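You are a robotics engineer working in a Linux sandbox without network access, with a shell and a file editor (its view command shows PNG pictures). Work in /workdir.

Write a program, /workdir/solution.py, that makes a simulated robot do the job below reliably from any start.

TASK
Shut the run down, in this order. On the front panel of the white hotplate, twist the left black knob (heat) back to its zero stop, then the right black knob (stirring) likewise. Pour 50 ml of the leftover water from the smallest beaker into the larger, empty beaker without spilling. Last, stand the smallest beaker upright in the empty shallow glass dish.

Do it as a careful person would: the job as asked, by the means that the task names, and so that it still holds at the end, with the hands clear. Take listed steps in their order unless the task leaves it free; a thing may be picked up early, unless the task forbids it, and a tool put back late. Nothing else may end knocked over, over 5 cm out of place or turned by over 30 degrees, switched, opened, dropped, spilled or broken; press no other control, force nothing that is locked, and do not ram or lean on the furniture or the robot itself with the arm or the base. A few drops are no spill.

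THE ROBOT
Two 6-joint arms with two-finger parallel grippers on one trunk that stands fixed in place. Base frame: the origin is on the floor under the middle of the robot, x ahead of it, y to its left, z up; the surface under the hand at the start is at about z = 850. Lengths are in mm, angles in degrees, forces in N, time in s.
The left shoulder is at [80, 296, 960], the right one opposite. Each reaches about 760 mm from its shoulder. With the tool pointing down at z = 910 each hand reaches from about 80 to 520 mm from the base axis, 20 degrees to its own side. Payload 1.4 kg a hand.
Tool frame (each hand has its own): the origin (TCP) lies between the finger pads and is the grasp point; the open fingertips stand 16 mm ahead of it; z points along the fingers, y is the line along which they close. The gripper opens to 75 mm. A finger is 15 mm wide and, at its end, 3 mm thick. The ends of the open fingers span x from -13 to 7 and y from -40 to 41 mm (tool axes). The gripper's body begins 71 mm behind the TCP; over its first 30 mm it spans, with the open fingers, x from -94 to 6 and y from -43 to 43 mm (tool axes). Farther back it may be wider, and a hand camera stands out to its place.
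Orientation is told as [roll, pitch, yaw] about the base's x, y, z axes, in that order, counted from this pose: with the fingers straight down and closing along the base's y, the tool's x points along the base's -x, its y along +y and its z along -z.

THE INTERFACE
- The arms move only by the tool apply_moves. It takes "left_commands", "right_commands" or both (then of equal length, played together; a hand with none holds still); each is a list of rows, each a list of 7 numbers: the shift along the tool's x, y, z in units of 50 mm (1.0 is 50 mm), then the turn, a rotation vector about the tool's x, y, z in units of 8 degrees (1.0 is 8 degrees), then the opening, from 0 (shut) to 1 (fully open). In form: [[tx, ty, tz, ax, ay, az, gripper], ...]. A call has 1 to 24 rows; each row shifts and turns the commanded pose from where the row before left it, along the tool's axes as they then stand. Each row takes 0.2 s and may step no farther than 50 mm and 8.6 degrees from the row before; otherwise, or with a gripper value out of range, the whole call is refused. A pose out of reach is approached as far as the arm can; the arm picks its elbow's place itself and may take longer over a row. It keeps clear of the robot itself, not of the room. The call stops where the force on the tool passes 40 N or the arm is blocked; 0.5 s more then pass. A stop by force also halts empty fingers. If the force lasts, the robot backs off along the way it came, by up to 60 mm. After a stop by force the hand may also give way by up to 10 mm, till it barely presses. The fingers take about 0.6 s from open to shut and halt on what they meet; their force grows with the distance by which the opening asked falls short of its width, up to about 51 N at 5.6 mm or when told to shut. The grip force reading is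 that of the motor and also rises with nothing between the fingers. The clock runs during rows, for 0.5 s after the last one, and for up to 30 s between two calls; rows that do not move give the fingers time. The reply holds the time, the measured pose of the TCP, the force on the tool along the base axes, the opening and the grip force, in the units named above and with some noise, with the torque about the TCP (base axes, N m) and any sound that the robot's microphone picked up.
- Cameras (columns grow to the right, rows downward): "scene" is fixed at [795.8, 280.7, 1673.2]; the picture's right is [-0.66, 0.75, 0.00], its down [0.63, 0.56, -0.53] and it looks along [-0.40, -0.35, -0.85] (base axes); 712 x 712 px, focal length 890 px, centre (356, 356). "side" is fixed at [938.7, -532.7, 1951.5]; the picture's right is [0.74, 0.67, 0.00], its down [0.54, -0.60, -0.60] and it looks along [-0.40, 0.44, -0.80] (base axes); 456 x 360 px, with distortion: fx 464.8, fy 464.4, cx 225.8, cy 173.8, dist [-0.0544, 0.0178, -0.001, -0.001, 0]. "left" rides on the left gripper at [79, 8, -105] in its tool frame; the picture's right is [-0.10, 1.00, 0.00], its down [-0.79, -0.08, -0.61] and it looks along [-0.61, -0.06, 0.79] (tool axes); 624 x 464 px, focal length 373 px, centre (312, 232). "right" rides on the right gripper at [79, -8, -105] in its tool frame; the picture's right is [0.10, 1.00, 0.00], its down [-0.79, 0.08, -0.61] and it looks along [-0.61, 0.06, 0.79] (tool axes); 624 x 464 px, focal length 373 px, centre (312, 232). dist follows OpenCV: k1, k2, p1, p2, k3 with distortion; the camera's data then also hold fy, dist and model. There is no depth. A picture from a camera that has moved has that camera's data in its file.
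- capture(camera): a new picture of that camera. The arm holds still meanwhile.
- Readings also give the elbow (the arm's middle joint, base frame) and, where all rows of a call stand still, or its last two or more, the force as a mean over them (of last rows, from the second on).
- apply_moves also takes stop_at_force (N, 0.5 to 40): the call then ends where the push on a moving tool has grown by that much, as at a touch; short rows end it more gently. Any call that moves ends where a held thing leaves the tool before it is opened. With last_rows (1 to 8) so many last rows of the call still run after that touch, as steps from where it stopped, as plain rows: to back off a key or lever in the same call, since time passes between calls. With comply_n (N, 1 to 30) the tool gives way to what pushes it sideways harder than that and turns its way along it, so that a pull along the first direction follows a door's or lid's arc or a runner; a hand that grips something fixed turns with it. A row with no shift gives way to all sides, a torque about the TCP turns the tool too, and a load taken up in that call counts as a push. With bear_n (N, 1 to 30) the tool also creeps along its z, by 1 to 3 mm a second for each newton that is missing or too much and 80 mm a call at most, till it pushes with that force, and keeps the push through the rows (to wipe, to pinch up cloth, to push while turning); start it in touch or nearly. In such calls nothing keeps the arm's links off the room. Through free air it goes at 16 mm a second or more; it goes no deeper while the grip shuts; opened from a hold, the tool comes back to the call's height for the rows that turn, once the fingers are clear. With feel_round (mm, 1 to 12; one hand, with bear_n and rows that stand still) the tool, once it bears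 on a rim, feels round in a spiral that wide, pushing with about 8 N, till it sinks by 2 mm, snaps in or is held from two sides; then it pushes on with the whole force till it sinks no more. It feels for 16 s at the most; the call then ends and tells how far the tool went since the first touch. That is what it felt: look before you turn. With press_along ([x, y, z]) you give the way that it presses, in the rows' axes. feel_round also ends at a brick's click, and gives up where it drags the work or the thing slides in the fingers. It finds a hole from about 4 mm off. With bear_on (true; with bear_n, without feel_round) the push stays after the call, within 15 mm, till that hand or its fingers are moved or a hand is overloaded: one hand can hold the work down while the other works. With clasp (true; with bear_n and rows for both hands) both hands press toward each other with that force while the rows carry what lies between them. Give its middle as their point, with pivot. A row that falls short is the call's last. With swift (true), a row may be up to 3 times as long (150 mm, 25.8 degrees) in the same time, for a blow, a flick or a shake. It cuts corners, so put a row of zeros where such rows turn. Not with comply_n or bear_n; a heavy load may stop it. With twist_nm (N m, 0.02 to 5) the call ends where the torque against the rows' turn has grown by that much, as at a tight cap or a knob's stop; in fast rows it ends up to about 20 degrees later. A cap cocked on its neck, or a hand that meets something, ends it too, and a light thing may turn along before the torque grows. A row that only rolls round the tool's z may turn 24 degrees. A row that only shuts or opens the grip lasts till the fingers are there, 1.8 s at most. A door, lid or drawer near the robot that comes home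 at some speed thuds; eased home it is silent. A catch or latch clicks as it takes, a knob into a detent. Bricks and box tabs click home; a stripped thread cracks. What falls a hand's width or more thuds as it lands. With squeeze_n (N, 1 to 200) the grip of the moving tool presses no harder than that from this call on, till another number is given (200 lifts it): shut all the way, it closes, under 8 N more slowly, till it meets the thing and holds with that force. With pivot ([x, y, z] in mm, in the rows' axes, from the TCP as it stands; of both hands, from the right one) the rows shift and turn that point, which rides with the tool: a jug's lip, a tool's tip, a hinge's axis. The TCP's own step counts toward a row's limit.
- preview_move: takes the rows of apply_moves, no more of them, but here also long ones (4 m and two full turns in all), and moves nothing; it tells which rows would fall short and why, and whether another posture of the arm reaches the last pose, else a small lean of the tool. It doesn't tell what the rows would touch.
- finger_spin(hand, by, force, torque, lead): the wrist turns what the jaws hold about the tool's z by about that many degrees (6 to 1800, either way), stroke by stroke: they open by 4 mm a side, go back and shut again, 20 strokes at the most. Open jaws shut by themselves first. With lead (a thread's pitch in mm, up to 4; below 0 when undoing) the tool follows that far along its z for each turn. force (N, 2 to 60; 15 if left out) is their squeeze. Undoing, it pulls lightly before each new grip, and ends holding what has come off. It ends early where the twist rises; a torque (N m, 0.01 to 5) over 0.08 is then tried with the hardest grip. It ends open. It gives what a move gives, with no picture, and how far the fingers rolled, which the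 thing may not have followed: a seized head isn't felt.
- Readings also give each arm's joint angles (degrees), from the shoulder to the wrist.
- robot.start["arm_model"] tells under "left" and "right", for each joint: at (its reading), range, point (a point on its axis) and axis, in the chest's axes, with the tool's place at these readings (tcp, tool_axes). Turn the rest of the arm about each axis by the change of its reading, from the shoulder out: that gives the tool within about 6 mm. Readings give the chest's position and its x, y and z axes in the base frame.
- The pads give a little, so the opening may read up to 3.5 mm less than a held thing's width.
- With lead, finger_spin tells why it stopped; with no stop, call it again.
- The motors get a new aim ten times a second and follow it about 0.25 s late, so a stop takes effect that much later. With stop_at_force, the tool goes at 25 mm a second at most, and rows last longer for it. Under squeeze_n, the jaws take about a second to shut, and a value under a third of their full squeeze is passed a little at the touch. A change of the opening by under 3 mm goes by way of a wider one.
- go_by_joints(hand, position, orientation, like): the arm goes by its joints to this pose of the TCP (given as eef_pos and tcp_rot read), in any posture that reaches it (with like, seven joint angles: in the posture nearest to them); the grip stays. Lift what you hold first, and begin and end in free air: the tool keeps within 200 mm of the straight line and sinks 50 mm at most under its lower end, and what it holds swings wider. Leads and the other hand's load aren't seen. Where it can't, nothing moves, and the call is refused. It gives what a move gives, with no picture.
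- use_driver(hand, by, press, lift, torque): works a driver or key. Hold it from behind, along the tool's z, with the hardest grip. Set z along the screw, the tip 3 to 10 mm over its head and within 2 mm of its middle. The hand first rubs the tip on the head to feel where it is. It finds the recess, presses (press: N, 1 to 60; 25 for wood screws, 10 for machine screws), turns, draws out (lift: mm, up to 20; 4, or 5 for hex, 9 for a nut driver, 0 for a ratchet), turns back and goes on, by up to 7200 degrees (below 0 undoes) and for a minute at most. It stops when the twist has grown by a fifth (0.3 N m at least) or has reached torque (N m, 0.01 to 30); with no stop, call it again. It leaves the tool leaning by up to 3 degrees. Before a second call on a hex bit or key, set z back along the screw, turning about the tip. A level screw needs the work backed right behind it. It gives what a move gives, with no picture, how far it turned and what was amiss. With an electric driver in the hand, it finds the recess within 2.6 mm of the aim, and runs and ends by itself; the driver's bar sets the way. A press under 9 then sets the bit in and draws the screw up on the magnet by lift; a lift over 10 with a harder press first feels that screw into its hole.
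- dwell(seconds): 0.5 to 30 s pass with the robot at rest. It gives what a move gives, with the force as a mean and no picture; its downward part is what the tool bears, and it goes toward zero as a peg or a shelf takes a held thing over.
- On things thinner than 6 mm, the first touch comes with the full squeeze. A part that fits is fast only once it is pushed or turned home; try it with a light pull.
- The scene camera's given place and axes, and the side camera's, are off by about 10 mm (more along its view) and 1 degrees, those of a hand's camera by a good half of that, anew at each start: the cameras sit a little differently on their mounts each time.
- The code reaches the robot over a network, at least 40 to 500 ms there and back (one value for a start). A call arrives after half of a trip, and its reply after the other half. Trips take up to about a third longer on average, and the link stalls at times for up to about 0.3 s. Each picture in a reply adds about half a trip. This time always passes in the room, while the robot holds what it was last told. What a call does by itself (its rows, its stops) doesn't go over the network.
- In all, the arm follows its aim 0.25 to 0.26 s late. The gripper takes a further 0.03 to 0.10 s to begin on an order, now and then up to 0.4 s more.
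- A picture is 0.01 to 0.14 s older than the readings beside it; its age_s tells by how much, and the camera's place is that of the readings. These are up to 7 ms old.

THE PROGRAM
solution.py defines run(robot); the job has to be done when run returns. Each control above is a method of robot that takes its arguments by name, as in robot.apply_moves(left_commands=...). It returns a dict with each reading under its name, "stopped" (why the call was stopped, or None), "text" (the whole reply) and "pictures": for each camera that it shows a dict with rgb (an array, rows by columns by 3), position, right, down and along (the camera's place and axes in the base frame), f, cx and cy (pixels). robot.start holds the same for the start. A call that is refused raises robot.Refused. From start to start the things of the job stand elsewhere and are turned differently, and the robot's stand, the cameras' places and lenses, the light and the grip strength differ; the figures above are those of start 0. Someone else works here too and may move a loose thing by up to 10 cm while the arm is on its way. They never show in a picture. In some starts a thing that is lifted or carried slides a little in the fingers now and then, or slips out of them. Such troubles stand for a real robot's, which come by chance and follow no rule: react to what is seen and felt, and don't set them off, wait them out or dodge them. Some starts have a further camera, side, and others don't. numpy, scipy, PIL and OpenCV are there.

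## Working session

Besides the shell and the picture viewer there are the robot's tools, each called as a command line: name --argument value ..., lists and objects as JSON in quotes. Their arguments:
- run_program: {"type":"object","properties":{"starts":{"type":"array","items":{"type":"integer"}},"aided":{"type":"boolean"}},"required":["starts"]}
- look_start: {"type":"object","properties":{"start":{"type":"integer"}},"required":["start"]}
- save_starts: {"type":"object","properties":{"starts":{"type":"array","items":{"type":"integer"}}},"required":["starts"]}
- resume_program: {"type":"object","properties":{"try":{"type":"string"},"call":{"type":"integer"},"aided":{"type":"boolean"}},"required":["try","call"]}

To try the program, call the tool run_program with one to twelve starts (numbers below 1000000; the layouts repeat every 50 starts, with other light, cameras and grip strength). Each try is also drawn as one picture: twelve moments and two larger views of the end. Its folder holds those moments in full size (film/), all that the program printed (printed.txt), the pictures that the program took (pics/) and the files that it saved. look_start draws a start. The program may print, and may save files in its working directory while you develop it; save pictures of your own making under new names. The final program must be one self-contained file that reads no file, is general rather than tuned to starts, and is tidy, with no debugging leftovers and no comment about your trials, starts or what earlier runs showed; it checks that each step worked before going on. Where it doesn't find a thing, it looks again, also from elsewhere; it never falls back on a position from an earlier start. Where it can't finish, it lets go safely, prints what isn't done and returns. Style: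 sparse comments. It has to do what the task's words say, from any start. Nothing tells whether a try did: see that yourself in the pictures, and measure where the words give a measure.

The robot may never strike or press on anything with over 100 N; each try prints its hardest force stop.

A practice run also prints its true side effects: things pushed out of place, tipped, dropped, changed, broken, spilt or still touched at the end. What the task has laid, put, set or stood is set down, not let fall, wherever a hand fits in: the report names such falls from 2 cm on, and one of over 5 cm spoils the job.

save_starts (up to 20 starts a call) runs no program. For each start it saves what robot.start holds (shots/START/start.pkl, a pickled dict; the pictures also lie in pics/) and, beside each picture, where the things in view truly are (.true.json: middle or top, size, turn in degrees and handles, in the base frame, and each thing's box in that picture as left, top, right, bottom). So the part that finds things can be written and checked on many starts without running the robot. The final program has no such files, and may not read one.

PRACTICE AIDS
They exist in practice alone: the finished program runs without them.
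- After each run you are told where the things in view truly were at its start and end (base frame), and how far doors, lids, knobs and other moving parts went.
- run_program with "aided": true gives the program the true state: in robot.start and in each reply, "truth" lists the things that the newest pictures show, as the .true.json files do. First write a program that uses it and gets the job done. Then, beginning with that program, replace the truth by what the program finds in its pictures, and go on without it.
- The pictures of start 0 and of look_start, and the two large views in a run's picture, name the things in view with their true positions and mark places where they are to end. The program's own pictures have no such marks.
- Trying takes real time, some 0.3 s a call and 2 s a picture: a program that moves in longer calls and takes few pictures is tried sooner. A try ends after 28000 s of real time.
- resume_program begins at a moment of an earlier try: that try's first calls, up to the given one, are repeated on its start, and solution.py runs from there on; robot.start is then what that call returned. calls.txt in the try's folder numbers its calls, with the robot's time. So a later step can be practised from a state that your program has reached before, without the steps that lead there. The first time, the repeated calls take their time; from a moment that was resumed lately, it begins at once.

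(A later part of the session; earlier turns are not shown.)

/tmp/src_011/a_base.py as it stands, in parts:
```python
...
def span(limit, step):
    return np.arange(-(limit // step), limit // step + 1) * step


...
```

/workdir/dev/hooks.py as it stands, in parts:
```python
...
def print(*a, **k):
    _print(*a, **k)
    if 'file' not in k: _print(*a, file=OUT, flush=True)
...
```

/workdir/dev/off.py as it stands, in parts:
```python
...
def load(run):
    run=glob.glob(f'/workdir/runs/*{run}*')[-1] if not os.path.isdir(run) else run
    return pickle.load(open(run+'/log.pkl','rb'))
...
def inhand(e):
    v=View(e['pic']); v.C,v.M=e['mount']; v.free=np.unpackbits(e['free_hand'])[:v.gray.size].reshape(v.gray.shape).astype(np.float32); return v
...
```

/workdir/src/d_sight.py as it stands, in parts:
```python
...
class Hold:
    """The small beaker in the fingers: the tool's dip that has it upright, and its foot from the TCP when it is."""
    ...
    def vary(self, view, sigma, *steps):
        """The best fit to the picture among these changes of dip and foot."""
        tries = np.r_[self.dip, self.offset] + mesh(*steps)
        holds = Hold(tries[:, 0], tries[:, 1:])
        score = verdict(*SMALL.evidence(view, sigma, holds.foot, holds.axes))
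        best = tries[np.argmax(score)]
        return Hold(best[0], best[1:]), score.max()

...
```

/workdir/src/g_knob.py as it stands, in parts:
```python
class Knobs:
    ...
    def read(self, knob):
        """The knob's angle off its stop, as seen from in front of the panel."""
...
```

```bash
cd /workdir && ls runs | tail -20; cat dev/x3.py dev/x4.py dev/plan3.py dev/off.py dev/plan.py dev/ml.py dev/ml2.py; ls runs/012_start53; cat shots/3/pics/*scene.true.json 2>/dev/null | head -100 | tr -d '\n ' | cut -c1-4000
```

```text
006_start17
006_start33
006_start4
007_start50
007_start58
008_start52
009_start100
010_start150
011_start51
011_start53
011_start58
011_start77
011_start83
011_start85
012_start53
012_start62
012_start70
012_start77
012_start83
012_start85

def main(robot):
    bench = Bench(robot)
    knobs, beaker = Knobs(bench), Beaker(bench)
    bench.prepare()
    attempt(bench, beaker.pour)
    attempt(bench, beaker.stand_in_dish)
    for hand in bench.hands:
        bench.park(hand)
    print('water', beaker.at_first, beaker.water, beaker.lag)

_pp = Beaker.pour_poses
def pp(self, *a):
    P, R = _pp(self, *a)
    return P + [-90, -30, 0], R
Beaker.pour_poses = pp
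_see = Bench.see
def see(self, hand, target=None): return _see(self, hand, None if target is LARGE else target)
Bench.see = see
exec(open('dev/plan.py').read().split("if __name__")[0])
# feasibility of pours per way with the hand checked against the larger beaker
for s in (27,20,8,35,26,12,0):
    b=setup(s); B=Beaker(b); B.at_first=B.water=70; print(s,b.room.spot[LARGE])
    tilts=np.linspace(0,79,9)
    for h in b.hands:
      for H in (Hold(41),Hold(36),Hold(41,(3,0,-33)),Hold(33,(3,0,-45))):
        o=[]
        for way in (35,45,55,65,75,85,-45,-65,-85):
            best=(-99,0,0)
            for off in span(80,10.):
                hd=bearing(b.room.spot[LARGE]-h.kin.foot[:2])+off
                P,R=B.pour_poses(H,hd,way,tilts)
                g,m=b.room.clearance(h,P,R,54,None,[SMALL]); g2,_=b.room.clearance(h,P,R,54,H,[SMALL,LARGE])
                if g2.min()>7 and m.min()>best[0]: best=(m.min(),g.min(),hd)
            o.append('%3.0f/%3.0f'%best[:2])
        print('  ',h.name[0],H.dip,H.offset[2],' '.join(o))
import pickle,glob,sys,time,os
for f in sorted(glob.glob('/workdir/src/*.py')): exec(open(f).read())
np.set_printoptions(precision=1,suppress=True,linewidth=200)
def load(run):
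    run=glob.glob(f'/workdir/runs/*{run}*')[-1] if not os.path.isdir(run) else run
    return pickle.load(open(run+'/log.pkl','rb'))
def mkview(e):
    v=View(e['pic']); v.C,v.M,v.tool=e['C'],e['M'],e['tool']; v.width=e['width']; v.sure=e['sure']
    v.free=np.unpackbits(e['free'])[:v.gray.size].reshape(v.gray.shape).astype(np.float32); v.cam=e['cam']; v.mount=e['mount']
    return v
NAMES={'small':'small beaker','large':'medium beaker','dish':'petri dish'}
def show(ims,cols=3,path='/workdir/dev/v.png'):
    H=max(i.shape[0] for i in ims); W=max(i.shape[1] for i in ims); out=[]
    for im in ims:
        if im.ndim==2: im=np.dstack([im]*3)
        c=np.zeros((H,W,3),np.uint8); c[:im.shape[0],:im.shape[1]]=np.clip(im,0,255); out.append(c)
    while len(out)%cols: out.append(np.zeros_like(out[0]))
    cv2.imwrite(path,np.vstack([np.hstack(out[i:i+cols]) for i in range(0,len(out),cols)])[:,:,::-1])
def crop(v,P,size=420,gamma=1.5,marks=(),pad=1.25):
    uv=v.project(np.array(P).reshape(-1,3)); c=(uv.min(0)+uv.max(0))/2; r=max((uv.max(0)-uv.min(0)).max()/2*pad,10); k=size/2/r
    A=np.array([[-k,0,size/2+k*c[0]],[0,-k,size/2+k*c[1]]])
    im=cv2.warpAffine(v.rgb,A,(size,size),flags=cv2.INTER_CUBIC); im=(255*(im/255.)**(1/gamma)).astype(np.uint8)
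    for Q,col in marks:
        for u in v.project(np.array(Q).reshape(-1,3)): cv2.circle(im,tuple(np.round((A@np.r_[u,1])*16).astype(int)),14,col,-1,cv2.LINE_AA,4)
    return im
def inhand(e):
    v=View(e['pic']); v.C,v.M=e['mount']; v.free=np.unpackbits(e['free_hand'])[:v.gray.size].reshape(v.gray.shape).astype(np.float32); return v
def note(*a): pass
exec(open('dev/off.py').read())
import json,types
def note(*a): pass
def setup(s):
    d=pickle.load(open(f'shots/{s}/start.pkl','rb')); T={}
    for f in glob.glob(f'shots/{s}/pics/*.true.json'):
        for t in json.load(open(f))['things']: T.setdefault(t['name'],t)
    b=Bench(types.SimpleNamespace(start=d))
    for h in b.hands: h.q=h.solve(*PARK[h.name])[0]; h.width=75
    b.room.spot={g:np.array(T[n]['centre'][:2],float) for g,n in ((LARGE,'medium beaker'),(SMALL,'small beaker'),(DISH,'petri dish'))}
    b.room.panel=Panel(np.array(T['heat knob']['centre'])+[5,-23,-7.],0.)
    return b
if __name__=='__main__':
  for s in range(40):
    t=time.time()
    b=setup(s); K=Knobs(b); B=Beaker(b); B.at_first=B.water=80
    out=[]
    for k in KNOB_SIDE:
        try: h,lean,roll,l=K.plan(k,104); out.append(f'{h.name[0]} {lean:.0f}/{roll:.0f}/{l:.0f}')
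        except Trouble: out.append('NONE')
    for h in b.hands:
        o=[]
        for dip in (36,41,55):
            H=Hold(dip); a=B.plan_stand(h,H,b.room.spot[SMALL]); c=B.plan_pour(h,H); e=B.plan_dish(h,H)
            o.append(' '.join('%3.0f'%x[0] if x[0]>-1e9 else '  -' for x in(a,c,e))+(f'({c[1]:4.0f},{c[2]:3.0f})' if dip==41 else ''))
        out.append(h.name[0]+':'+' |'.join(o))
    print('%2d'%s,*out,'%.1f'%(time.time()-t))
import pickle,sys,numpy as np,cv2
run=sys.argv[1]; idx=[int(a) for a in sys.argv[2].split(',')] if len(sys.argv)>2 and sys.argv[2]!='all' else None
cols=int(sys.argv[3]) if len(sys.argv)>3 else 3
sc=float(sys.argv[4]) if len(sys.argv)>4 else 1
log=pickle.load(open(f'runs/{run}/log.pkl','rb'))['log']
if idx is None: idx=range(len(log))
W,H=int(624*sc),int(464*sc)
ims=[]
for i in idx:
    e=log[i]; im=e['pic']['rgb']
    if e['cam'] in('left','right'): im=im[::-1,::-1]
    k=min(W/im.shape[1],H/im.shape[0]); im=cv2.resize(im,None,fx=k,fy=k,interpolation=cv2.INTER_AREA if k<1 else cv2.INTER_CUBIC)
    c=np.zeros((H,W,3),np.uint8); c[:im.shape[0],:im.shape[1]]=im[:H,:W]
    cv2.putText(c,f"{i} {e['cam']} {e['tag']}",(5,18),0,0.55,(0,255,0),1)
    ims.append(c)
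while len(ims)%cols: ims.append(np.zeros_like(ims[0]))
cv2.imwrite('dev/v.png',np.vstack([np.hstack(ims[i:i+cols]) for i in range(0,len(ims),cols)])[:,:,::-1])
import pickle,sys,numpy as np,cv2
cols=int(sys.argv[1]); sc=float(sys.argv[2]); W,H=int(624*sc),int(464*sc); ims=[]
for spec in sys.argv[3:]:
    run,idx=spec.split(':'); log=pickle.load(open(f'runs/{run}/log.pkl','rb'))['log']
    for i in map(int,idx.split(',')):
        e=log[i]; im=e['pic']['rgb']
        if e['cam'] in('left','right'): im=im[::-1,::-1]
        k=min(W/im.shape[1],H/im.shape[0]); im=cv2.resize(im,None,fx=k,fy=k,interpolation=cv2.INTER_AREA if k<1 else cv2.INTER_CUBIC)
        im=(255*(im/255.)**(1/1.3)).astype(np.uint8)
        c=np.zeros((H,W,3),np.uint8); c[:im.shape[0],:im.shape[1]]=im[:H,:W]
        cv2.putText(c,f"{run} {i} {e['cam']}",(5,18),0,0.55,(0,255,0),1); ims.append(c)
while len(ims)%cols: ims.append(np.zeros_like(ims[0]))
cv2.imwrite('dev/v.png',np.vstack([np.hstack(ims[i:i+cols]) for i in range(0,len(ims),cols)])[:,:,::-1])
calls.txt
film
film.png
log.pkl
pics
printed.txt
solution.py
trace.txt
{"time_s":0.0,"things":[{"name":"heatknob","centre":[614.0,188.0,922.0],"handles":[[613.0,188.0,924.0]],"moves":"turns","axis":[0.57,0.0,-0.82],"pivot":[619.0,188.0,915.0],"now":90.0,"shut_open":[0.0,280.0],"box":[549,575,576,604]},{"name":"stirringspeedknob","centre":[614.0,142.0,922.0],"handles":[[613.0,142.0,924.0]],"moves":"turns","axis":[0.57,0.0,-0.82],"pivot":[619.0,142.0,915.0],"now":90.0,"shut_open":[0.0,280.0],"box":[502,587,529,616]},{"name":"smallbeaker","centre":[406.0,-36.0,886.0],"size":[56.0,54.0,71.0],"yaw":-168.0,"tilt":0,"foot_top_z":[850.0,921.0],"box":[247,426,303,505]},{"name":"mediumbeaker","centre":[455.0,-207.0,898.0],"size":[74.0,72.0,96.0],"yaw":-131.0,"tilt":0,"foot_top_z":[850.0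,946.0],"box":[60,485,156,595]},{"name":"petridish","centre":[418.0,245.0,857.0],"size":[88.0,88.0,14.0],"yaw":-23.0,"tilt":0,"foot_top_z":[850.0,864.0],"box":[489,401,568,474]},{"name":"redcrocodileclip","centre":[571.0,-471.0,855.0],"size":[23.0,11.0,52.0],"yaw":0.0,"tilt":90,"foot_top_z":[850.0,861.0]},{"name":"purgetubeconnector","centre":[682.0,165.0,1019.0],"size":[8.0,13.0,12.0],"yaw":-90.0,"tilt":0,"foot_top_z":[1012.0,1025.0],"box":[588,618,600,635]},{"name":"hotplatestirrer","centre":[708.0,165.0,1051.0],"size":[154.0,232.0,402.0],"yaw":-90.0,"tilt":0,"foot_top_z":[850.0,1252.0],"box":[458,576,652,712]},{"name":"purgetube","centre":[715.0,212.0,1036.0],"corners":[[765.0,229.0,1109.0],[765.0,229.0,1109.0],[665.0,182.0,1029.0],[677.0,165.0,1023.0]],"top_z":1109.0,"box":[591,595,712,671]},{"name":"cellstand","centre":[750.0,168.0,953.0],"size":[133.0,134.0,20.0],"yaw":-90.0,"tilt":0,"foot_top_z":[943.0,963.0],"box":[528,656,689,712]},{"name":"venttubeconnector","centre":[748.0,202.0,1004.0],"size":[13.0,8.0,10.0],"yaw":-90.0,"tilt":0,"foot_top_z":[999.0,1010.0],"box":[662,698,680,712]},{"name":"venttube","centre":[752.0,248.0,1028.0],"corners":[[748.0,207.0,1006.0],[750.0,268.0,1013.0],[750.0,268.0,1004.0],[748.0,207.0,1006.0]],"top_z":1109.0,"box":[678,696,712,704]},{"name":"glasscell","centre":[761.0,158.0,988.0],"size":[78.0,162.0,85.0],"yaw":-90.0,"tilt":0,"foot_top_z":[945.0,1030.0],"box":[555,629,665,712]},{"name":"cellcap","centre":[748.0,165.0,1024.0],"size":[36.0,36.0,25.0],"yaw":-90.0,"tilt":0,"foot_top_z":[1011.0,1036.0],"box":[604,680,663,712]},{"name":"rinsebeaker","centre":[802.0,300.0,895.0],"size":[67.0,65.0,84.0],"yaw":-108.0,"tilt":0,"foot_top_z":[853.0,937.0]},{"name":"paperstrip","centre":[748.0,-318.0,850.0],"corners":[[777.0,-590.0,850.0],[776.0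,-46.0,850.0],[718.0,-46.0,850.0],[719.0,-590.0,850.0]],"top_z":851.0,"own_corners":[[718.0,-46.0,850.0],[719.0,-590.0,850.0],[777.0,-590.0,850.0],[776.0,-46.0,850.0]],"lies_open":1.0}]}
```

View /workdir/start0/pics/000_scene.png

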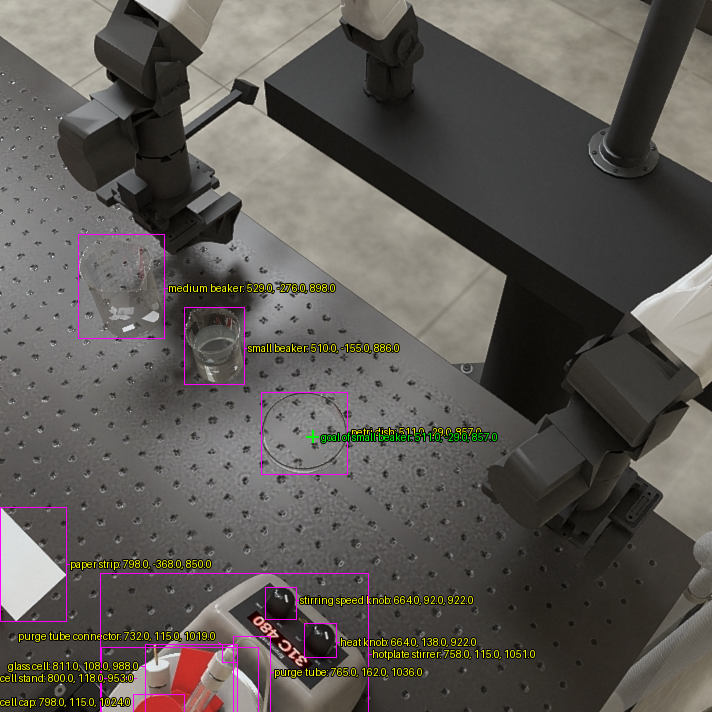

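```bash
cd /workdir && grep -n -v '^      c' runs/012_start53/trace.txt | sed -n '/pick/,$p' | cut -c1-200 | head -90; cat runs/012_start53/printed.txt | tail -20
```

```text
84:  pick 109.75 right Hold(41.0,[  3.   0. -40.]) 36.69
86:[20] c66 t128 look right sure True score 116 jump [ 1.  -1.1 -0.3] [-0.2 -0.1 -0.1] tcp [347.2 -88.6 948. ]
87:  track small beaker [416.5 -35.5] c 0.50 seen 1.00 err [10.5  0.5] TARGET
88:  track dish [425. 242.] c 0.40 seen 1.00 err [ 7. -3.] 
90:[21] c68 t130 look right sure True score 47 jump [ 0.9 -0.7  0. ] [ 0. -0.  0.] tcp [370.6 -69.4 890.9]
91:  track small beaker [418.  -34.5] c 0.46 seen 1.00 err [12.   1.5] TARGET
92:  track dish [431.  247.5] c 0.51 seen 1.00 err [13.   2.5] 
94:[22] c70 t133 look right sure True score 48 jump [-0.5  0.2  0. ] [ 0.1  0.1 -0.1] tcp [414.1 -35.4 889.8]
95:  track small beaker [416.5 -36. ] c 0.46 seen 1.00 err [10.5  0. ] TARGET
96:  track dish [425.5 246. ] c 0.55 seen 0.95 err [7.5 1. ] 
98:  closed 51.20
100:[23] c73 t138 look right sure True score 80 jump [-0.4  0.7 -0. ] [-0.2  0.2  0.1] tcp [414.6 -33.2 920.1]
101:  refit Hold(40.9,[ -2.2   0.5 -39.8]) 0.47 Hold(41.4,[ -2.2   0.5 -39.8]) 0.47
102:  hold Hold(40.9,[ -2.2   0.5 -39.8]) 0.47 centre [412.6 -34.1 915.8] tilt 0.14 err [ 7.6 -1.1 -0.2] true tilt 0
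103:  track dish [426.5 243. ] c 0.30 seen 1.00 err [ 8.5 -2. ] 
104:  pour right 32.81 45
106:[24] c76 t146 look right sure True score 90 jump [0.8 2.7 0.1] [ 0.4 -0.4  0.1] tcp [ 387.6 -329.2 1000.9]
107:  refit Hold(40.9,[ -4.2   0.  -39.8]) 0.07 Hold(35.9,[ -3.7   0.5 -39.8]) 0.08
108:  hold Hold(40.9,[ -4.2   0.  -39.8]) 0.07 centre [ 384.2 -331.5  996.5] tilt 0.41 err [ 2.2 -7.5 21.5] true tilt 13
109:  track larger beaker [ 460.5 -210.5] c 0.43 seen 0.66 err [ 5.5 -3.5] TARGET
110:  track dish [425.5 238.5] c 0.36 seen 0.33 err [ 7.5 -6.5] 
112:[25] c79 t151 look right sure True score 84 jump [-0.2 -0.5  0.1] [-0.   0.  -0.2] tcp [ 443.6 -296.8  974.6]
113:  refit Hold(40.9,[ -5.2   1.  -39.2]) 0.08 Hold(35.4,[ -5.2   0.  -40.4]) 0.08
114:  hold Hold(40.9,[ -5.2   1.  -39.2]) 0.08 centre [ 438.8 -298.7  970.8] tilt 0.41 err [ 1.8 -7.7 22.8] true tilt 13
115:  track larger beaker [ 465. -205.] c 0.47 seen 0.63 err [10.  2.] TARGET
116:  level [(62.2, 0.26), (80.2, 0.15), (65.5, 0.11), (50.0, 0.06)]
117:Starting the step over: the water level does not show.
119:  pour right 33.19 45
121:[26] c83 t157 look right sure True score 90 jump [ 0.3  0.9 -0.6] [ 0.1 -0.   0.2] tcp [ 391.4 -327.8  999.7]
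122:  refit Hold(40.9,[ -4.2   0.5 -39.8]) 0.08 Hold(34.9,[ -2.2   0.  -40.4]) 0.08
123:  hold Hold(40.9,[ -4.2   0.5 -39.8]) 0.08 centre [ 387.7 -329.6  995.3] tilt 0.28 err [ 2.7 -7.6 22.3] true tilt 12
124:  track larger beaker [ 462.  -208.5] c 0.46 seen 0.64 err [ 7.  -1.5] TARGET
125:  track dish [427.5 243. ] c 0.35 seen 0.31 err [ 9.5 -2. ] 
127:[27] c86 t162 look right sure True score 78 jump [ 1.1 -1.1  1. ] [-0.2 -0.4 -0.2] tcp [ 447.  -293.8  974.9]
128:  refit Hold(40.9,[ -3.7   0.5 -38.6]) 0.07 Hold(37.9,[ -4.7   0.5 -38.9]) 0.08
129:  hold Hold(40.9,[ -3.7   0.5 -38.6]) 0.07 centre [ 443.7 -295.4  971.7] tilt 0.31 err [ 3.7 -6.4 23.7] true tilt 12
130:  track larger beaker [ 462. -211.] c 0.46 seen 0.60 err [ 7. -4.] TARGET
131:  level [(62.5, 0.22), (65.8, 0.15), (80.8, 0.14), (50.0, 0.13)]
132:Starting the step over: the water level does not show.
134:  pour right 32.47 45
136:[28] c90 t168 look right sure True score 89 jump [-0.6  1.1 -0.9] [0.2 0.3 0.2] tcp [ 386.5 -331.5  999.5]
137:  refit Hold(40.9,[ -5.2   0.  -39.8]) 0.06 Hold(34.9,[ -3.2  -0.5 -40.4]) 0.08
138:  hold Hold(40.9,[ -5.2   0.  -39.8]) 0.06 centre [ 382.2 -334.4  995.2] tilt 0.13 err [ 2.2 -8.4 22.2] true tilt 12
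139:  track larger beaker [ 461.5 -209.5] c 0.46 seen 0.64 err [ 6.5 -2.5] TARGET
140:  track dish [426.5 241.5] c 0.33 seen 0.33 err [ 8.5 -3.5] 
142:[29] c93 t173 look right sure True score 83 jump [-0.3 -0.9  0.2] [-0.1  0.  -0.2] tcp [ 442.8 -294.3  973.8]
143:  refit Hold(40.9,[ -5.2   0.5 -40.7]) 0.06 Hold(34.9,[ -5.2   0.  -39.2]) 0.07
144:  hold Hold(40.9,[ -5.2   0.5 -40.7]) 0.06 centre [ 438.2 -296.6  968.5] tilt 0.36 err [ 2.2 -7.6 21.5] true tilt 12
145:  track larger beaker [ 462.5 -209.5] c 0.44 seen 0.61 err [ 7.5 -2.5] TARGET
146:  level [(62.5, 0.22), (50.0, 0.17), (65.8, 0.15), (80.8, 0.11)]
147:Starting the step over: the water level does not show.
149:  pour right 32.66 45
151:[30] c97 t180 look right sure True score 90 jump [ 0.1  0.8 -0.3] [ 0.1 -0.   0.2] tcp [ 388.2 -331.  1000.9]
152:  refit Hold(40.9,[ -2.7   1.  -39.8]) 0.07 Hold(34.9,[  0.3   0.5 -41.3]) 0.08
153:  hold Hold(40.9,[ -2.7   1.  -39.8]) 0.07 centre [ 385.5 -331.6  996.6] tilt 0.40 err [ 3.5 -6.6 21.6] true tilt 13
154:  track larger beaker [ 462.  -209.5] c 0.46 seen 0.66 err [ 7.  -2.5] TARGET
155:  track dish [426. 241.] c 0.35 seen 0.28 err [ 8. -4.] 
157:[31] c100 t184 look right sure True score 79 jump [-0.  -0.6  0.5] [-0.1  0.  -0.2] tcp [ 444.3 -294.9  974.6]
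158:  refit Hold(40.9,[ -3.7   0.5 -38.3]) 0.06 Hold(34.9,[ -3.2   0.  -40.1]) 0.08
159:  hold Hold(40.9,[ -3.7   0.5 -38.3]) 0.06 centre [ 440.9 -296.5  971.8] tilt 0.18 err [ 2.9 -6.5 23.8] true tilt 12
160:  track larger beaker [ 462. -211.] c 0.45 seen 0.60 err [ 7. -4.] TARGET
161:  level [(62.2, 0.26), (66.0, 0.17), (80.2, 0.16), (50.5, 0.07)]
162:Starting the step over: the water level does not show.
164:  pour right 32.47 45
166:[32] c104 t191 look right sure True score 91 jump [-0.2  0.5  0.1] [ 0.1 -0.   0.2] tcp [ 386.9 -332.7 1000.5]
167:  refit Hold(40.9,[ -3.2   0.5 -40.7]) 0.06 Hold(34.9,[ -0.7   0.5 -41.3]) 0.08
168:  hold Hold(40.9,[ -3.2   0.5 -40.7]) 0.06 centre [ 384.  -334.   995.2] tilt 0.15 err [ 4.  -7.  21.2] true tilt 12
169:  track larger beaker [ 462. -209.] c 0.47 seen 0.64 err [ 7. -2.] TARGET
170:  track dish [426.5 241.5] c 0.36 seen 0.31 err [ 8.5 -3.5] 
172:[33] c107 t196 look right sure True score 87 jump [ 0.3 -0.6 -0. ] [-0.1 -0.  -0.2] tcp [ 444.  -293.9  973.4]
173:  refit Hold(40.9,[ -3.7   0.5 -38.3]) 0.06 Hold(34.9,[ -3.2  -0.5 -40.4]) 0.07
174:  hold Hold(40.9,[ -3.7   0.5 -38.3]) 0.06 centre [ 440.7 -295.4  970.5] tilt 0.20 err [ 3.7 -7.4 23.5] true tilt 13
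175:  track larger beaker [ 464. -208.] c 0.47 seen 0.61 err [ 9. -1.] TARGET
176:  level [(62.0, 0.25), (80.5, 0.17), (65.8, 0.17), (50.0, 0.13)]
177:Starting the step over: the water level does not show.
179:  pour right 32.82 45
181:[34] c111 t202 look right sure True score 92 jump [ 0.2  0.5 -0.2] [0.1 0.  0.2] tcp [ 389.2 -330.4  999.3]
182:  refit Hold(40.9,[ -1.7   0.5 -39.8]) 0.06 Hold(36.9,[ -2.7   0.  -39.8]) 0.06
183:  hold Hold(40.9,[ -1.7   0.5 -39.8]) 0.06 centre [ 387.5 -330.8  994.9] tilt 0.17 err [ 4.5 -5.8 21.9] true tilt 13
184:  track larger beaker [ 463. -209.] c 0.48 seen 0.64 err [ 8. -2.] TARGET
185:  track dish [427.5 242. ] c 0.36 seen 0.30 err [ 9.5 -3. ] 
187:[35] c114 t207 look right sure True score 83 jump [ 0.1 -0.2  0.1] [-0.  -0.  -0.2] tcp [ 445.1 -293.8  973.5]
188:  refit Hold(40.9,[ -3.7   0.5 -38.3]) 0.07 Hold(34.9,[ -3.2   0.  -40.4]) 0.07
189:  hold Hold(40.9,[ -3.7   0.5 -38.3]) 0.07 centre [ 441.8 -295.3  970.7] tilt 0.35 err [ 3.8 -7.3 23.7] true tilt 13
190:  track larger beaker [ 462.  -210.5] c 0.47 seen 0.60 err [ 7.  -3.5] TARGET
191:  level [(62.0, 0.26), (80.2, 0.15), (65.5, 0.15), (50.0, 0.08)]
192:Starting the step over: the water level does not show.
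194:  pour right 32.54 45
196:[36] c118 t214 look right sure True score 91 jump [ 0.1  0.4 -0.3] [ 0.1 -0.   0.2] tcp [ 387.7 -332.1  999.7]
197:  refit Hold(40.9,[ -3.7   0.5 -39.5]) 0.06 Hold(41.4,[ -3.2   0.5 -39.5]) 0.06
Starting the step over: the water level does not show.
Starting the step over: the water level does not show.
Starting the step over: the water level does not show.
Starting the step over: the water level does not show.
Starting the step over: the water level does not show.
Starting the step over: the water level does not show.
Starting the step over: the water level does not show.
Starting the step over: the water level does not show.
Stopped: it had to start over too often. Not done: pour the water, stand the beaker in the dish.
The hands could not be cleared: the small beaker has been moved.
```

```bash
cd /workdir && sed -n '/pick/,$p' runs/012_start83/trace.txt | cut -c1-190 | head -150
```

```text
  pick 125.67 right Hold(36.0,[  3.   0. -40.]) 19.37
      c93 t173.2 right rows 17 p [488.4  86.7 951.8] qerr [ 0.1  0.4 -0.3  0.1  0.1  0.1] bias [-0.  -0.1  0.1 -0.2 -0.  -0.1] F [-4.  -6.5 -1.3] w 75.0
[26] c94 t173 look right sure True score 106 jump [ 2.1 -1.5 -0.9] [-0.4  0.1  0. ] tcp [490.5  85.2 950.4]
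  track small beaker [565. 114.] c 0.56 seen 1.00 err [-1.  0.] TARGET
      c95 t175.9 right rows 9 p [509.   95.5 891.3] qerr [-0.1  0.1  0.1 -0.4 -0.  -0.1] bias [ 0.   0.   0.  -0.2  0.  -0. ] F [-6.3 -6.5 -0.3] w 75.0
[27] c96 t176 look right sure True score 37 jump [-0.9  1.  -0. ] [ 0.1 -0.   0.2] tcp [508.   96.8 891.4]
  track small beaker [570.5 114. ] c 0.35 seen 1.00 err [4.5 0. ] TARGET
  track dish [518.5  -8.5] c 0.44 seen 0.44 err [-0.5  0.5] 
      c97 t178.6 right rows 9 p [566.9 114.1 892.8] qerr [-0.1  0.5 -0.5  0.3  0.1 -0.3] bias [-0.   0.1  0.1 -0.3 -0.  -0.1] F [-7.1 -7.1 -0.7] w 75.0
      c98 t179.6 right rows 2 p [568.1 112.9 890.9] qerr [ 0.   0.   0.1 -0.   0.   0.1] bias [-0.   0.3 -0.1 -0.2  0.  -0.2] F [-2.3 -2.5  2.7] w 75.0
[28] c99 t180 look right sure True score 30 jump [-0.1  0.6 -0.2] [ 0.  -0.  -0.1] tcp [568.  113.4 890.8]
  track small beaker [567.5 114.5] c 0.46 seen 1.00 err [1.5 0.5] TARGET
      c100 t180.9 right rows 2 p [565.2 114.7 887.2] qerr [-0.1 -0.7  0.7 -0.2 -0.1  0. ] bias [-0.   0.3 -0.1 -0.2  0.1 -0.2] F [ 8.2  8.2 -0.2] w 75.0
      c101 t181.9 right rows 2 p [564.1 113.4 884.4] qerr [-0.  -0.6  0.2 -0.2  0.   0.1] bias [-0.1 -0.   0.2 -0.3  0.  -0.2] F [ 4.3  4.6 -0.1] w 75.0
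  TRUTH MOVED small beaker [566.0, 114.0, 886.0] [567.0, 111.0, 886.0] call 102
      c102 t184.5 right rows 6 p [564.1 112.7 882.5] qerr [ 0.  -0.4 -0.6  0.6  0.1  0.1] bias [-0.1 -0.3  0.4 -0.4  0.  -0.1] F [5.7 6.2 0. ] w 51.2
  closed 51.20
      c103 t186.3 right rows 6 p [564.9 113.  916. ] qerr [-0.   0.3 -0.   0.3 -0.3 -0.1] bias [-0.1 -0.3  0.4 -0.4  0.  -0.1] F [-5.2 -5.4 -4.4] w 51.2
[29] c104 t186 look right sure True score 63 jump [ 1.1 -1.6 -1. ] [-0.2  0.2 -0.1] tcp [566.1 111.1 914.5]
  refit Hold(36.4,[  3.3  -0.5 -31.3]) 0.35 Hold(36.9,[  3.8  -0.5 -31.3]) 0.35
  hold Hold(36.4,[  3.3  -0.5 -31.3]) 0.35 centre [569.4 111.7 918.7] tilt 0.35 err [ 1.4  0.7 -0.3] true tilt 1
  pour right 37.62 45
      c106 t194.2 right rows 26 p [ 485.4 -274.8  994.6] qerr [ 0.1  1.  -0.8  0.8 -0.2 -0.2] bias [-0.1 -0.2  0.3 -0.3 -0.1 -0.2] F [-3.9  2.1 -3.1] w 51.2
[30] c108 t196 look right sure True score 110 jump [1.5 1.9 1.8] [ 0.3 -0.   0.5] tcp [ 486.1 -272.1  996.9]
  refit Hold(36.4,[  3.8   1.  -31.3]) 0.43 Hold(35.9,[  2.8   1.  -31.6]) 0.43
  hold Hold(36.4,[  3.8   1.  -31.3]) 0.43 centre [ 488.5 -269.  1001.1] tilt 0.93 err [ 0.5  3.  -0.9] true tilt 1
  track larger beaker [ 557.5 -142.5] c 0.57 seen 0.73 err [1.5 1.5] TARGET
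  track dish [519.5  -8.5] c 0.48 seen 1.00 err [0.5 0.5] 
      c109 t198.6 right rows 6 p [ 542.5 -234.   967.6] qerr [ 0.3  0.5 -0.2 -0.2  0.4  0.5] bias [-0.1  0.1  0.   0.1 -0.2 -0.2] F [-4.8 -0.8 -2. ] w 51.2
[31] c111 t201 look right sure True score 101 jump [-0.1 -1.7  1.2] [-0.2 -0.2 -0.6] tcp [ 543.3 -236.7  968.8]
  refit Hold(36.4,[  3.3   1.  -31.6]) 0.42 Hold(35.9,[  3.3   1.  -31.6]) 0.43
  hold Hold(36.4,[  3.3   1.  -31.6]) 0.42 centre [ 545.3 -233.9  972.6] tilt 0.54 err [ 1.3  2.1 -0.4] true tilt 1
  track larger beaker [ 557.5 -142. ] c 0.54 seen 0.69 err [1.5 2. ] TARGET
  track dish [518.5  -9. ] c 0.43 seen 0.62 err [-0.5  0. ] 
  level [(67.8, 0.8), (95.2, -0.02), (88.0, -0.34), (73.2, -0.35)]
      c112 t205.1 right rows 17 p [ 547.  -199.4  985.1] qerr [-0.   0.7 -0.5  0.3  0.2 -0.2] bias [ 0.1  0.3 -0.1 -0.  -0.  -0. ] F [-4.8 -3.4 -2.1] w 51.2
  tilt 42.83 42.38
[32] c113 t205 look right sure True score 74 jump [-0.2  0.5 -0.4] [ 0.1  0.  -0. ] tcp [ 546.8 -198.9  984.8]
  refit Hold(36.4,[  1.3   0.  -31.9]) 0.48 Hold(38.4,[  1.3   0.  -31.9]) 0.50
  hold Hold(36.4,[  1.3   0.  -31.9]) 0.48 centre [ 548.1 -196.   986.8] tilt 42.33 err [0.1 1.  0.8] true tilt 41
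  track larger beaker [ 555.5 -142.5] c 0.66 seen 0.59 err [-0.5  1.5] 
  track dish [521.  -8.] c 0.52 seen 0.74 err [2. 1.] 
      c115 t214.7 right rows 39 p [ 550.6 -197.8  983. ] qerr [ 0.1  0.1  0.4 -0.1  0.   0.2] bias [ 0.1  0.6 -0.3  0.1  0.1 -0.1] F [-3.5 -3.3 -0.8] w 50.8
  tilt 71.13 71.02
[33] c116 t215 look right sure True score 74 jump [ 0.3 -0.3 -0.2] [ 0.1 -0.1 -0.1] tcp [ 551.2 -198.   983. ]
      c117 t218.4 right rows 14 p [ 549.9 -195.7  984. ] qerr [-0.1  0.2  0.2 -0.1 -0.1  0.2] bias [ 0.1  0.7 -0.1  0.1  0.1  0. ] F [-3.4 -2.4 -1.8] w 50.8
  tilt 75.13 75.12
      c120 t228.8 right rows 28 p [ 547.3 -227.4  928.2] qerr [-0.2 -0.4  0.   0.7 -0.1 -0.1] bias [ 0.1  0.7 -0.   0.   0.   0.1] F [-0.2  0.3 -0.7] w 50.8
  tilt 0 0.29
[34] c122 t232 look right sure True score 59 jump [-0.5  1.4 -0.1] [-0.1  0.1  0.1] tcp [ 546.5 -225.8  927.9]
  refit Hold(36.4,[  4.3   0.5 -30.7]) 0.39 Hold(35.9,[  5.3   1.  -30.7]) 0.40
  hold Hold(36.4,[  4.3   0.5 -30.7]) 0.39 centre [ 549.6 -222.8  932.6] tilt 0.24 err [1.6 2.2 0.6] true tilt 1
  track larger beaker [ 556. -144.] c 0.41 seen 0.58 err [0. 0.] 
  track dish [519.5  -9. ] c 0.43 seen 0.63 err [0.5 0. ] 
  level [(20.5, 0.77), (25.8, 0.46), (28.3, 0.44), (15.8, 0.21)]
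  poured 47.25
      c123 t237.0 right rows 16 p [450.4 -51.6 943.3] qerr [ 0.1 -0.   0.   0.4  0.3  0.1] bias [-0.   0.6 -0.   0.3 -0.   0. ] F [-3.8 -3.2 -2.4] w 50.8
[35] c124 t237 look right sure True score 79 jump [-0.2 -1.8 -0.6] [-0.2 -0.1 -0.1] tcp [450.3 -53.7 942.5]
  refit Hold(36.4,[  3.8   0.5 -31. ]) 0.51 Hold(38.4,[  4.3   0.5 -31. ]) 0.51
  hold Hold(36.4,[  3.8   0.5 -31. ]) 0.51 centre [453.2 -51.2 947. ] tilt 0.40 err [ 1.2  2.8 -0. ] true tilt 1
  track larger beaker [ 557.5 -142. ] c 0.46 seen 0.49 err [1.5 2. ] 
  track dish [518.5 -10. ] c 0.48 seen 1.00 err [-0.5 -1. ] TARGET
      c125 t239.7 right rows 7 p [515.5 -12.1 913.4] qerr [-0.1  0.3 -0.3  0.4 -0.2 -0.1] bias [0.  0.6 0.  0.5 0.1 0.1] F [-5.  -3.4 -1. ] w 50.8
[36] c126 t240 look right sure True score 54 jump [ 0.4 -0.9 -0.4] [-0.   0.1  0. ] tcp [515.9 -13.  912.8]
  refit Hold(36.4,[  2.3   0.5 -31. ]) 0.45 Hold(34.9,[  1.8   0.5 -30.1]) 0.47
  hold Hold(36.4,[  2.3   0.5 -31. ]) 0.45 centre [517.5 -11.4 917.3] tilt 0.41 err [0.5 0.6 0.3] true tilt 1
  track dish [517. -10.] c 0.58 seen 0.78 err [-2. -1.] TARGET
      c127 t241.5 right rows 3 p [516.  -11.6 912.6] qerr [ 0.   0.2 -0.2  0.4  0.   0.1] bias [ 0.   0.7 -0.1  0.7  0.   0.1] F [-4.4 -2.9 -0.9] w 50.8
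      c128 t244.1 right rows 10 p [516.4 -11.1 885.8] qerr [-0.   0.1  0.5 -0.5 -0.   0.1] bias [ 0.   0.8 -0.2  0.9  0.1  0.1] F [ 0.8 -0.3  0.5] w 50.8
  down [1.1 0.6 0.8] [ 0.8 -0.3  0.5]
      c129 t245.4 right rows 3 p [516.9 -10.9 886.3] qerr [-0.1  0.1  0.5 -0.2 -0.3 -0.1] bias [ 0.   0.8 -0.2  0.9  0.1  0.1] F [-0.4 -0.6  0.9] w 74.8
      c130 t247.4 right rows 7 p [468.2 -41.5 896.2] qerr [-0.1 -1.1 -0.1 -0.4 -0.1 -0.1] bias [ 0.   0.8 -0.2  0.9  0.1  0.1] F [ 4.2  1.5 -0.8] w 74.8
      c131 t249.5 right rows 7 p [447.2 -55.9 937.5] qerr [ 0.2 -0.8 -0.1 -0.7  0.2 -0.2] bias [-0.   0.3 -0.2  0.7 -0.   0.1] F [ 2.3  1.7 -1.5] w 74.8
[37] c132 t250 look right sure True score 85 jump [-0.9  1.9 -0.5] [ 0.1 -0.1  0.1] tcp [446.2 -53.7 937.2]
  track larger beaker [ 560. -142.] c 0.60 seen 0.52 err [4. 2.] 
  track dish [517.5 -10.5] c 0.47 seen 1.00 err [-1.5 -1.5] 
  track small beaker [521.   -6.5] c 0.49 seen 1.00 err [3.  3.5] TARGET
Done, with about 47 ml poured.
      c133 t251.6 right rows 6 p [445.5 -55.  985.8] qerr [ 0.1 -0.3 -0.3 -0.   0.1  0.1] bias [ 0.   0.  -0.3  0.4  0.1  0. ] F [-0.9  0.4 -2.5] w 74.8
      c134 t254.8 right rows 12 p [ 319.2 -299.8 1065.3] qerr [ 0.1  0.2 -0.  -0.1  0.2  0.1] bias [ 0.1 -0.1 -0.4  0.4  0.1  0. ] F [ 0.   1.7 -2.3] w 74.8
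```

```bash
cd /workdir && cat dev/h6.py dev/h7.py; cat > dev/h8.py <<'EOF'
exec(open('dev/off.py').read())
# wide refit on all held views of the given runs
def wide(self, view):
    fine = span(3, 0.5), span(1, 0.5), span(1.5, 0.3)
    same, fit = self.vary(view, 1., [0], *fine)
    slid,f0 = self.vary(view, 1.8, span(16, 3.), span(14, 2.), [0], np.arange(-28, 4, 1.5))
    slid, better = slid.vary(view, 1., span(2, 0.5), *fine)
    return same,fit,slid,better
for run in sys.argv[1:]:
    log=load(run)['log']; print(run)
    n=0
    for i,e in enumerate(log):
        if 'held' in e and n<7:
            n+=1
            v=inhand(e); H=Hold(*e['held']); t=time.time(); same,fit,slid,better=wide(H,v)
            p,R=e['tool']; c=p+R@(slid.foot+slid.axes[:,2]*35.5); T=e['truth'].get('small beaker')
            print(i,'w',e['width'],'%.1f'%same.dip,same.offset,'%.2f'%fit,'| %.1f'%slid.dip,slid.offset,'%.2f'%better,'tilt %.1f'%np.degrees(np.arccos((R@slid.axes)[2,2])),T and (T['tilt'],c-T['centre']),'%.1fs'%(time.time()-t))
EOF
python dev/h8.py 012_start53 012_start83 012_start85 012_start70 012_start62 012_start77
```

```text
exec(open('dev/off.py').read())
ims=[]
for spec in sys.argv[1:]:
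    run,idx=spec.split(':'); L=load(run)['log']
    for i in map(int,idx.split(',')):
        e=L[i]; v=inhand(e); H=Hold(*e.get('refit',e['held']))
        P=place(H.foot,H.axes,(toward(np.arange(0,360,30.))[:,None]*25+np.array([0,25])[:,None]*UP).reshape(-1,3))
        ang=np.array([130,180,230.])
        marks=[(place(H.foot,H.axes,toward(ang)*SMALL.base+UP*(ml/ML_PER_MM+FLOOR)),c) for ml,c in ((20,(0,255,0)),(10,(255,0,0)))]
        ims.append(crop(v,P,size=500,gamma=1.2,marks=marks,pad=1.1)); cv2.putText(ims[-1],f'{run[-4:]} {i}',(5,20),0,.7,(0,255,0),2)
show(ims,3)
exec(open('dev/off.py').read())
ims=[]
for spec in sys.argv[1:]:
    run,idx=spec.split(':'); L=load(run)['log']
    for i in map(int,idx.split(',')):
        e=L[i]; v=inhand(e); H=Hold(*e.get('refit',e['held']))
        im=cv2.resize(v.rgb[::-1,::-1][:,80:544],(500,500),interpolation=cv2.INTER_CUBIC); im=(255*(im/255.)**(1/1.2)).astype(np.uint8)
        ims.append(im); cv2.putText(ims[-1],f'{run[-2:]} {i}',(5,20),0,.7,(0,255,0),2)
show(ims,3)
012_start53
23 w 51.2 40.9 [ -2.2   0.5 -39.8] 0.47 | 41.4 [ -2.7   0.5 -39.9] 0.48 tilt 0.6 (0, array([ 7.3, -1.4, -0.3])) 0.4s
24 w 52.5 40.9 [ -4.2   0.  -39.8] 0.07 | 23.9 [  5.3   0.  -44.1] 0.16 tilt 16.6 (13, array([ 7.9, -3.8, 16.1])) 0.3s
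25 w 52.5 40.9 [ -5.2   1.  -39.2] 0.08 | 23.9 [  4.8  -0.5 -44.4] 0.15 tilt 16.6 (13, array([ 8.7, -5.1, 16.7])) 0.3s
26 w 52.5 40.9 [ -4.2   0.5 -39.8] 0.08 | 23.9 [  4.8  -0.5 -44.1] 0.15 tilt 16.9 (12, array([ 8.5, -5.1, 17. ])) 0.3s
27 w 52.5 40.9 [ -3.7   0.5 -38.6] 0.07 | 23.9 [  3.8  -0.5 -44.1] 0.13 tilt 17.2 (12, array([ 8.2, -4.6, 17.5])) 0.3s
28 w 52.5 40.9 [ -5.2   0.  -39.8] 0.06 | 23.9 [ 13.8   1.5 -62.4] 0.21 tilt 17.0 (12, array([10.2, -1.4, -3.3])) 0.3s
29 w 52.5 40.9 [ -5.2   0.5 -40.7] 0.06 | 57.9 [  0.8   0.5 -66.3] 0.17 tilt 16.6 (12, array([14.7,  0.3, -2.6])) 0.3s
012_start83
29 w 51.2 36.4 [  3.3  -0.5 -31.3] 0.35 | 31.9 [  6.8   1.  -32.9] 0.35 tilt 4.2 (1, array([ 4.4,  3.3, -2.4])) 0.3s
30 w 51.2 36.4 [  3.8   1.  -31.3] 0.43 | 34.4 [  2.8   1.  -30.2] 0.39 tilt 1.3 (1, array([-0.2,  2.5,  0.1])) 0.3s
31 w 51.2 36.4 [  3.3   1.  -31.6] 0.42 | 35.4 [  2.8   1.  -31.7] 0.43 tilt 0.9 (1, array([ 0.9,  1.8, -0.5])) 0.3s
32 w 51.2 36.4 [  1.3   0.  -31.9] 0.48 | 38.4 [  0.8   0.  -32. ] 0.50 tilt 40.9 (41, array([-0.4,  0.7,  1. ])) 0.3s
33 w 50.8 36.4 [  3.3   0.5 -31.6] 0.54 | 36.4 [  2.8   0.5 -31.7] 0.55 tilt 70.9 (70, array([0.3, 2.1, 0.1])) 0.3s
34 w 50.8 36.4 [  4.3   0.5 -30.7] 0.39 | 36.4 [  5.3   1.  -30.8] 0.40 tilt 0.2 (1, array([2.1, 3.2, 0.5])) 0.3s
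35 w 50.8 36.4 [  3.8   0.5 -31. ] 0.51 | 37.4 [  4.3   0.5 -31.1] 0.51 tilt 1.4 (1, array([ 1.6,  3. , -0.1])) 0.3s
012_start85
23 w 51.8 35.9 [  2.2  -0.5 -39.8] 0.52 | 37.4 [  1.7  -0.5 -39.9] 0.54 tilt 1.6 (0, array([ 5.7, -3.4, -0.4])) 0.3s
24 w 51.8 35.9 [  3.2  -0.5 -40.1] 0.57 | 36.9 [  2.7  -0.5 -39.9] 0.58 tilt 2.1 (2, array([ 7.9, -2.3,  0.7])) 0.3s
25 w 51.8 35.9 [  3.2  -0.5 -39.8] 0.58 | 37.4 [  2.7  -0.5 -39.6] 0.59 tilt 2.5 (2, array([ 7.2, -3. ,  0.7])) 0.3s
26 w 51.8 35.9 [  1.7   0.  -40.1] 0.55 | 34.9 [  1.2   0.  -40.2] 0.55 tilt 42.8 (42, array([ 5.6, -1.2, -1.3])) 0.3s
27 w 51.6 35.9 [  3.2   0.  -39.8] 0.46 | 35.4 [  3.2   0.  -39.6] 0.46 tilt 71.3 (71, array([ 8.3, -2.5, -2.2])) 0.4s
28 w 51.6 35.9 [  2.7  -0.5 -39.5] 0.54 | 37.4 [  2.7  -0.5 -39.6] 0.57 tilt 2.1 (1, array([ 7.5, -3.3,  0.5])) 0.4s
29 w 51.6 35.9 [  2.7  -0.5 -39.5] 0.49 | 37.4 [  2.7  -0.5 -39.9] 0.52 tilt 2.0 (1, array([ 7.1, -2.7, -1.1])) 0.3s
012_start70
29 w 54.2 29.8 [  7.5   0.5 -51.8] 0.44 | 29.8 [  7.5   0.5 -51.9] 0.44 tilt 0.4 (1, array([1.4, 2.5, 0.5])) 0.4s
30 w 53.8 29.8 [  5.    1.5 -50.6] 0.44 | 29.8 [  5.    1.5 -50.4] 0.44 tilt 0.7 (2, array([-1.4,  1.8, -1. ])) 0.3s
31 w 53.8 29.8 [  6.5   1.5 -50. ] 0.43 | 30.8 [  5.5   1.5 -50.4] 0.44 tilt 1.2 (2, array([-1.1,  3.2, -0.3])) 0.3s
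32 w 53.8 29.8 [  6.5   1.5 -50. ] 0.49 | 23.8 [  7.5   1.5 -49.5] 0.51 tilt 47.3 (41, array([-1.5,  3.5, -1.3])) 0.3s
33 w 53.4 29.8 [  6.5   1.5 -49.4] 0.49 | 33.8 [  2.    1.  -50.4] 0.52 tilt 68.3 (69, array([-2.8,  1.1,  0.9])) 0.3s
34 w 53.4 29.8 [  6.5   1.5 -50. ] 0.39 | 30.8 [  6.    1.5 -50.1] 0.40 tilt 0.9 (2, array([-0.7,  1.6, -0.4])) 0.3s
35 w 53.0 29.8 [  3.5   0.5 -48.5] 0.32 | 33.3 [  2.    0.5 -48. ] 0.35 tilt 3.3 (4, array([-3.1,  1.9, -0.2])) 0.3s
012_start62
26 w 52.1 40.9 [  2.2  -1.  -41. ] 0.45 | 43.9 [ -0.3   0.  -39.9] 0.47 tilt 2.7 (0, array([10.9, -0. ,  0.8])) 0.3s
27 w 52.1 40.9 [  1.7  -1.5 -41. ] 0.46 | 40.4 [  2.2  -1.5 -41.1] 0.46 tilt 0.4 (0, array([14.1, -2.1,  0.1])) 0.3s
28 w 52.1 40.9 [  1.7  -1.5 -41. ] 0.44 | 40.4 [  2.2  -1.5 -40.8] 0.44 tilt 0.3 (0, array([13.5, -2.2, -0.6])) 0.3s
29 w 52.1 40.9 [  0.2  -0.5 -40.4] 0.32 | 29.9 [  1.7  -1.5 -42.3] 0.34 tilt 49.0 (42, array([11.6, -1.4, -2.1])) 0.3s
30 w 52.1 40.9 [  1.2  -0.5 -40.4] 0.37 | 39.4 [  0.7  -0.5 -40.5] 0.40 tilt 71.4 (70, array([12.3,  0.7, -2. ])) 0.3s
31 w 52.1 40.9 [  1.2  -0.5 -40.7] 0.36 | 41.9 [  0.7  -0.5 -40.5] 0.37 tilt 1.5 (1, array([12.1, -1.3,  0.2])) 0.3s
32 w 52.1 40.9 [  1.7  -0.5 -40.7] 0.37 | 39.9 [  1.2  -0.5 -40.5] 0.37 tilt 54.9 (54, array([13.6, -0.1, -1.7])) 0.4s
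012_start77
29 w 52.0 41.0 [  2.8   0.  -41. ] 0.61 | 41.5 [  2.3   0.  -41.1] 0.61 tilt 0.5 (0, array([15.2,  5.6, -0.4])) 0.4s
30 w 52.0 41.0 [  1.8   0.  -41.3] 0.49 | 38.0 [  1.3   0.  -42. ] 0.51 tilt 3.1 (1, array([14.4,  5.1, -1.6])) 0.3s
35 w 52.0 40.6 [  0.2  -0.5 -40.3] 0.42 | 39.1 [  0.7   0.  -40.4] 0.44 tilt 1.7 (0, array([15.9,  7.7, -0.4])) 0.3s
36 w 52.0 40.6 [ -0.8   0.  -40.6] 0.41 | 23.6 [  8.7   0.5 -44.6] 0.35 tilt 16.9 (0, array([19.9, 10.9, -6. ])) 0.3s
41 w 52.0 41.0 [  1.3   0.5 -40.1] 0.37 | 31.0 [  4.8   0.5 -42. ] 0.36 tilt 10.5 (0, array([16.8,  9.4, -2.5])) 0.3s
42 w 52.0 41.0 [  1.3   0.  -40.4] 0.35 | 27.0 [  6.8   0.5 -43.2] 0.30 tilt 13.9 (0, array([18.1,  9.5, -4.9])) 0.3s
47 w 51.7 41.1 [  1.1  -0.5 -39.1] 0.37 | 25.6 [  3.1   0.  -42.2] 0.34 tilt 15.4 (0, array([16.1,  8.4, -3.2])) 0.4s
```

```bash
cd /workdir && python dev/h7.py 012_start53:23,24,25,28 012_start77:36 012_start62:29
```

```text
(no output)
```

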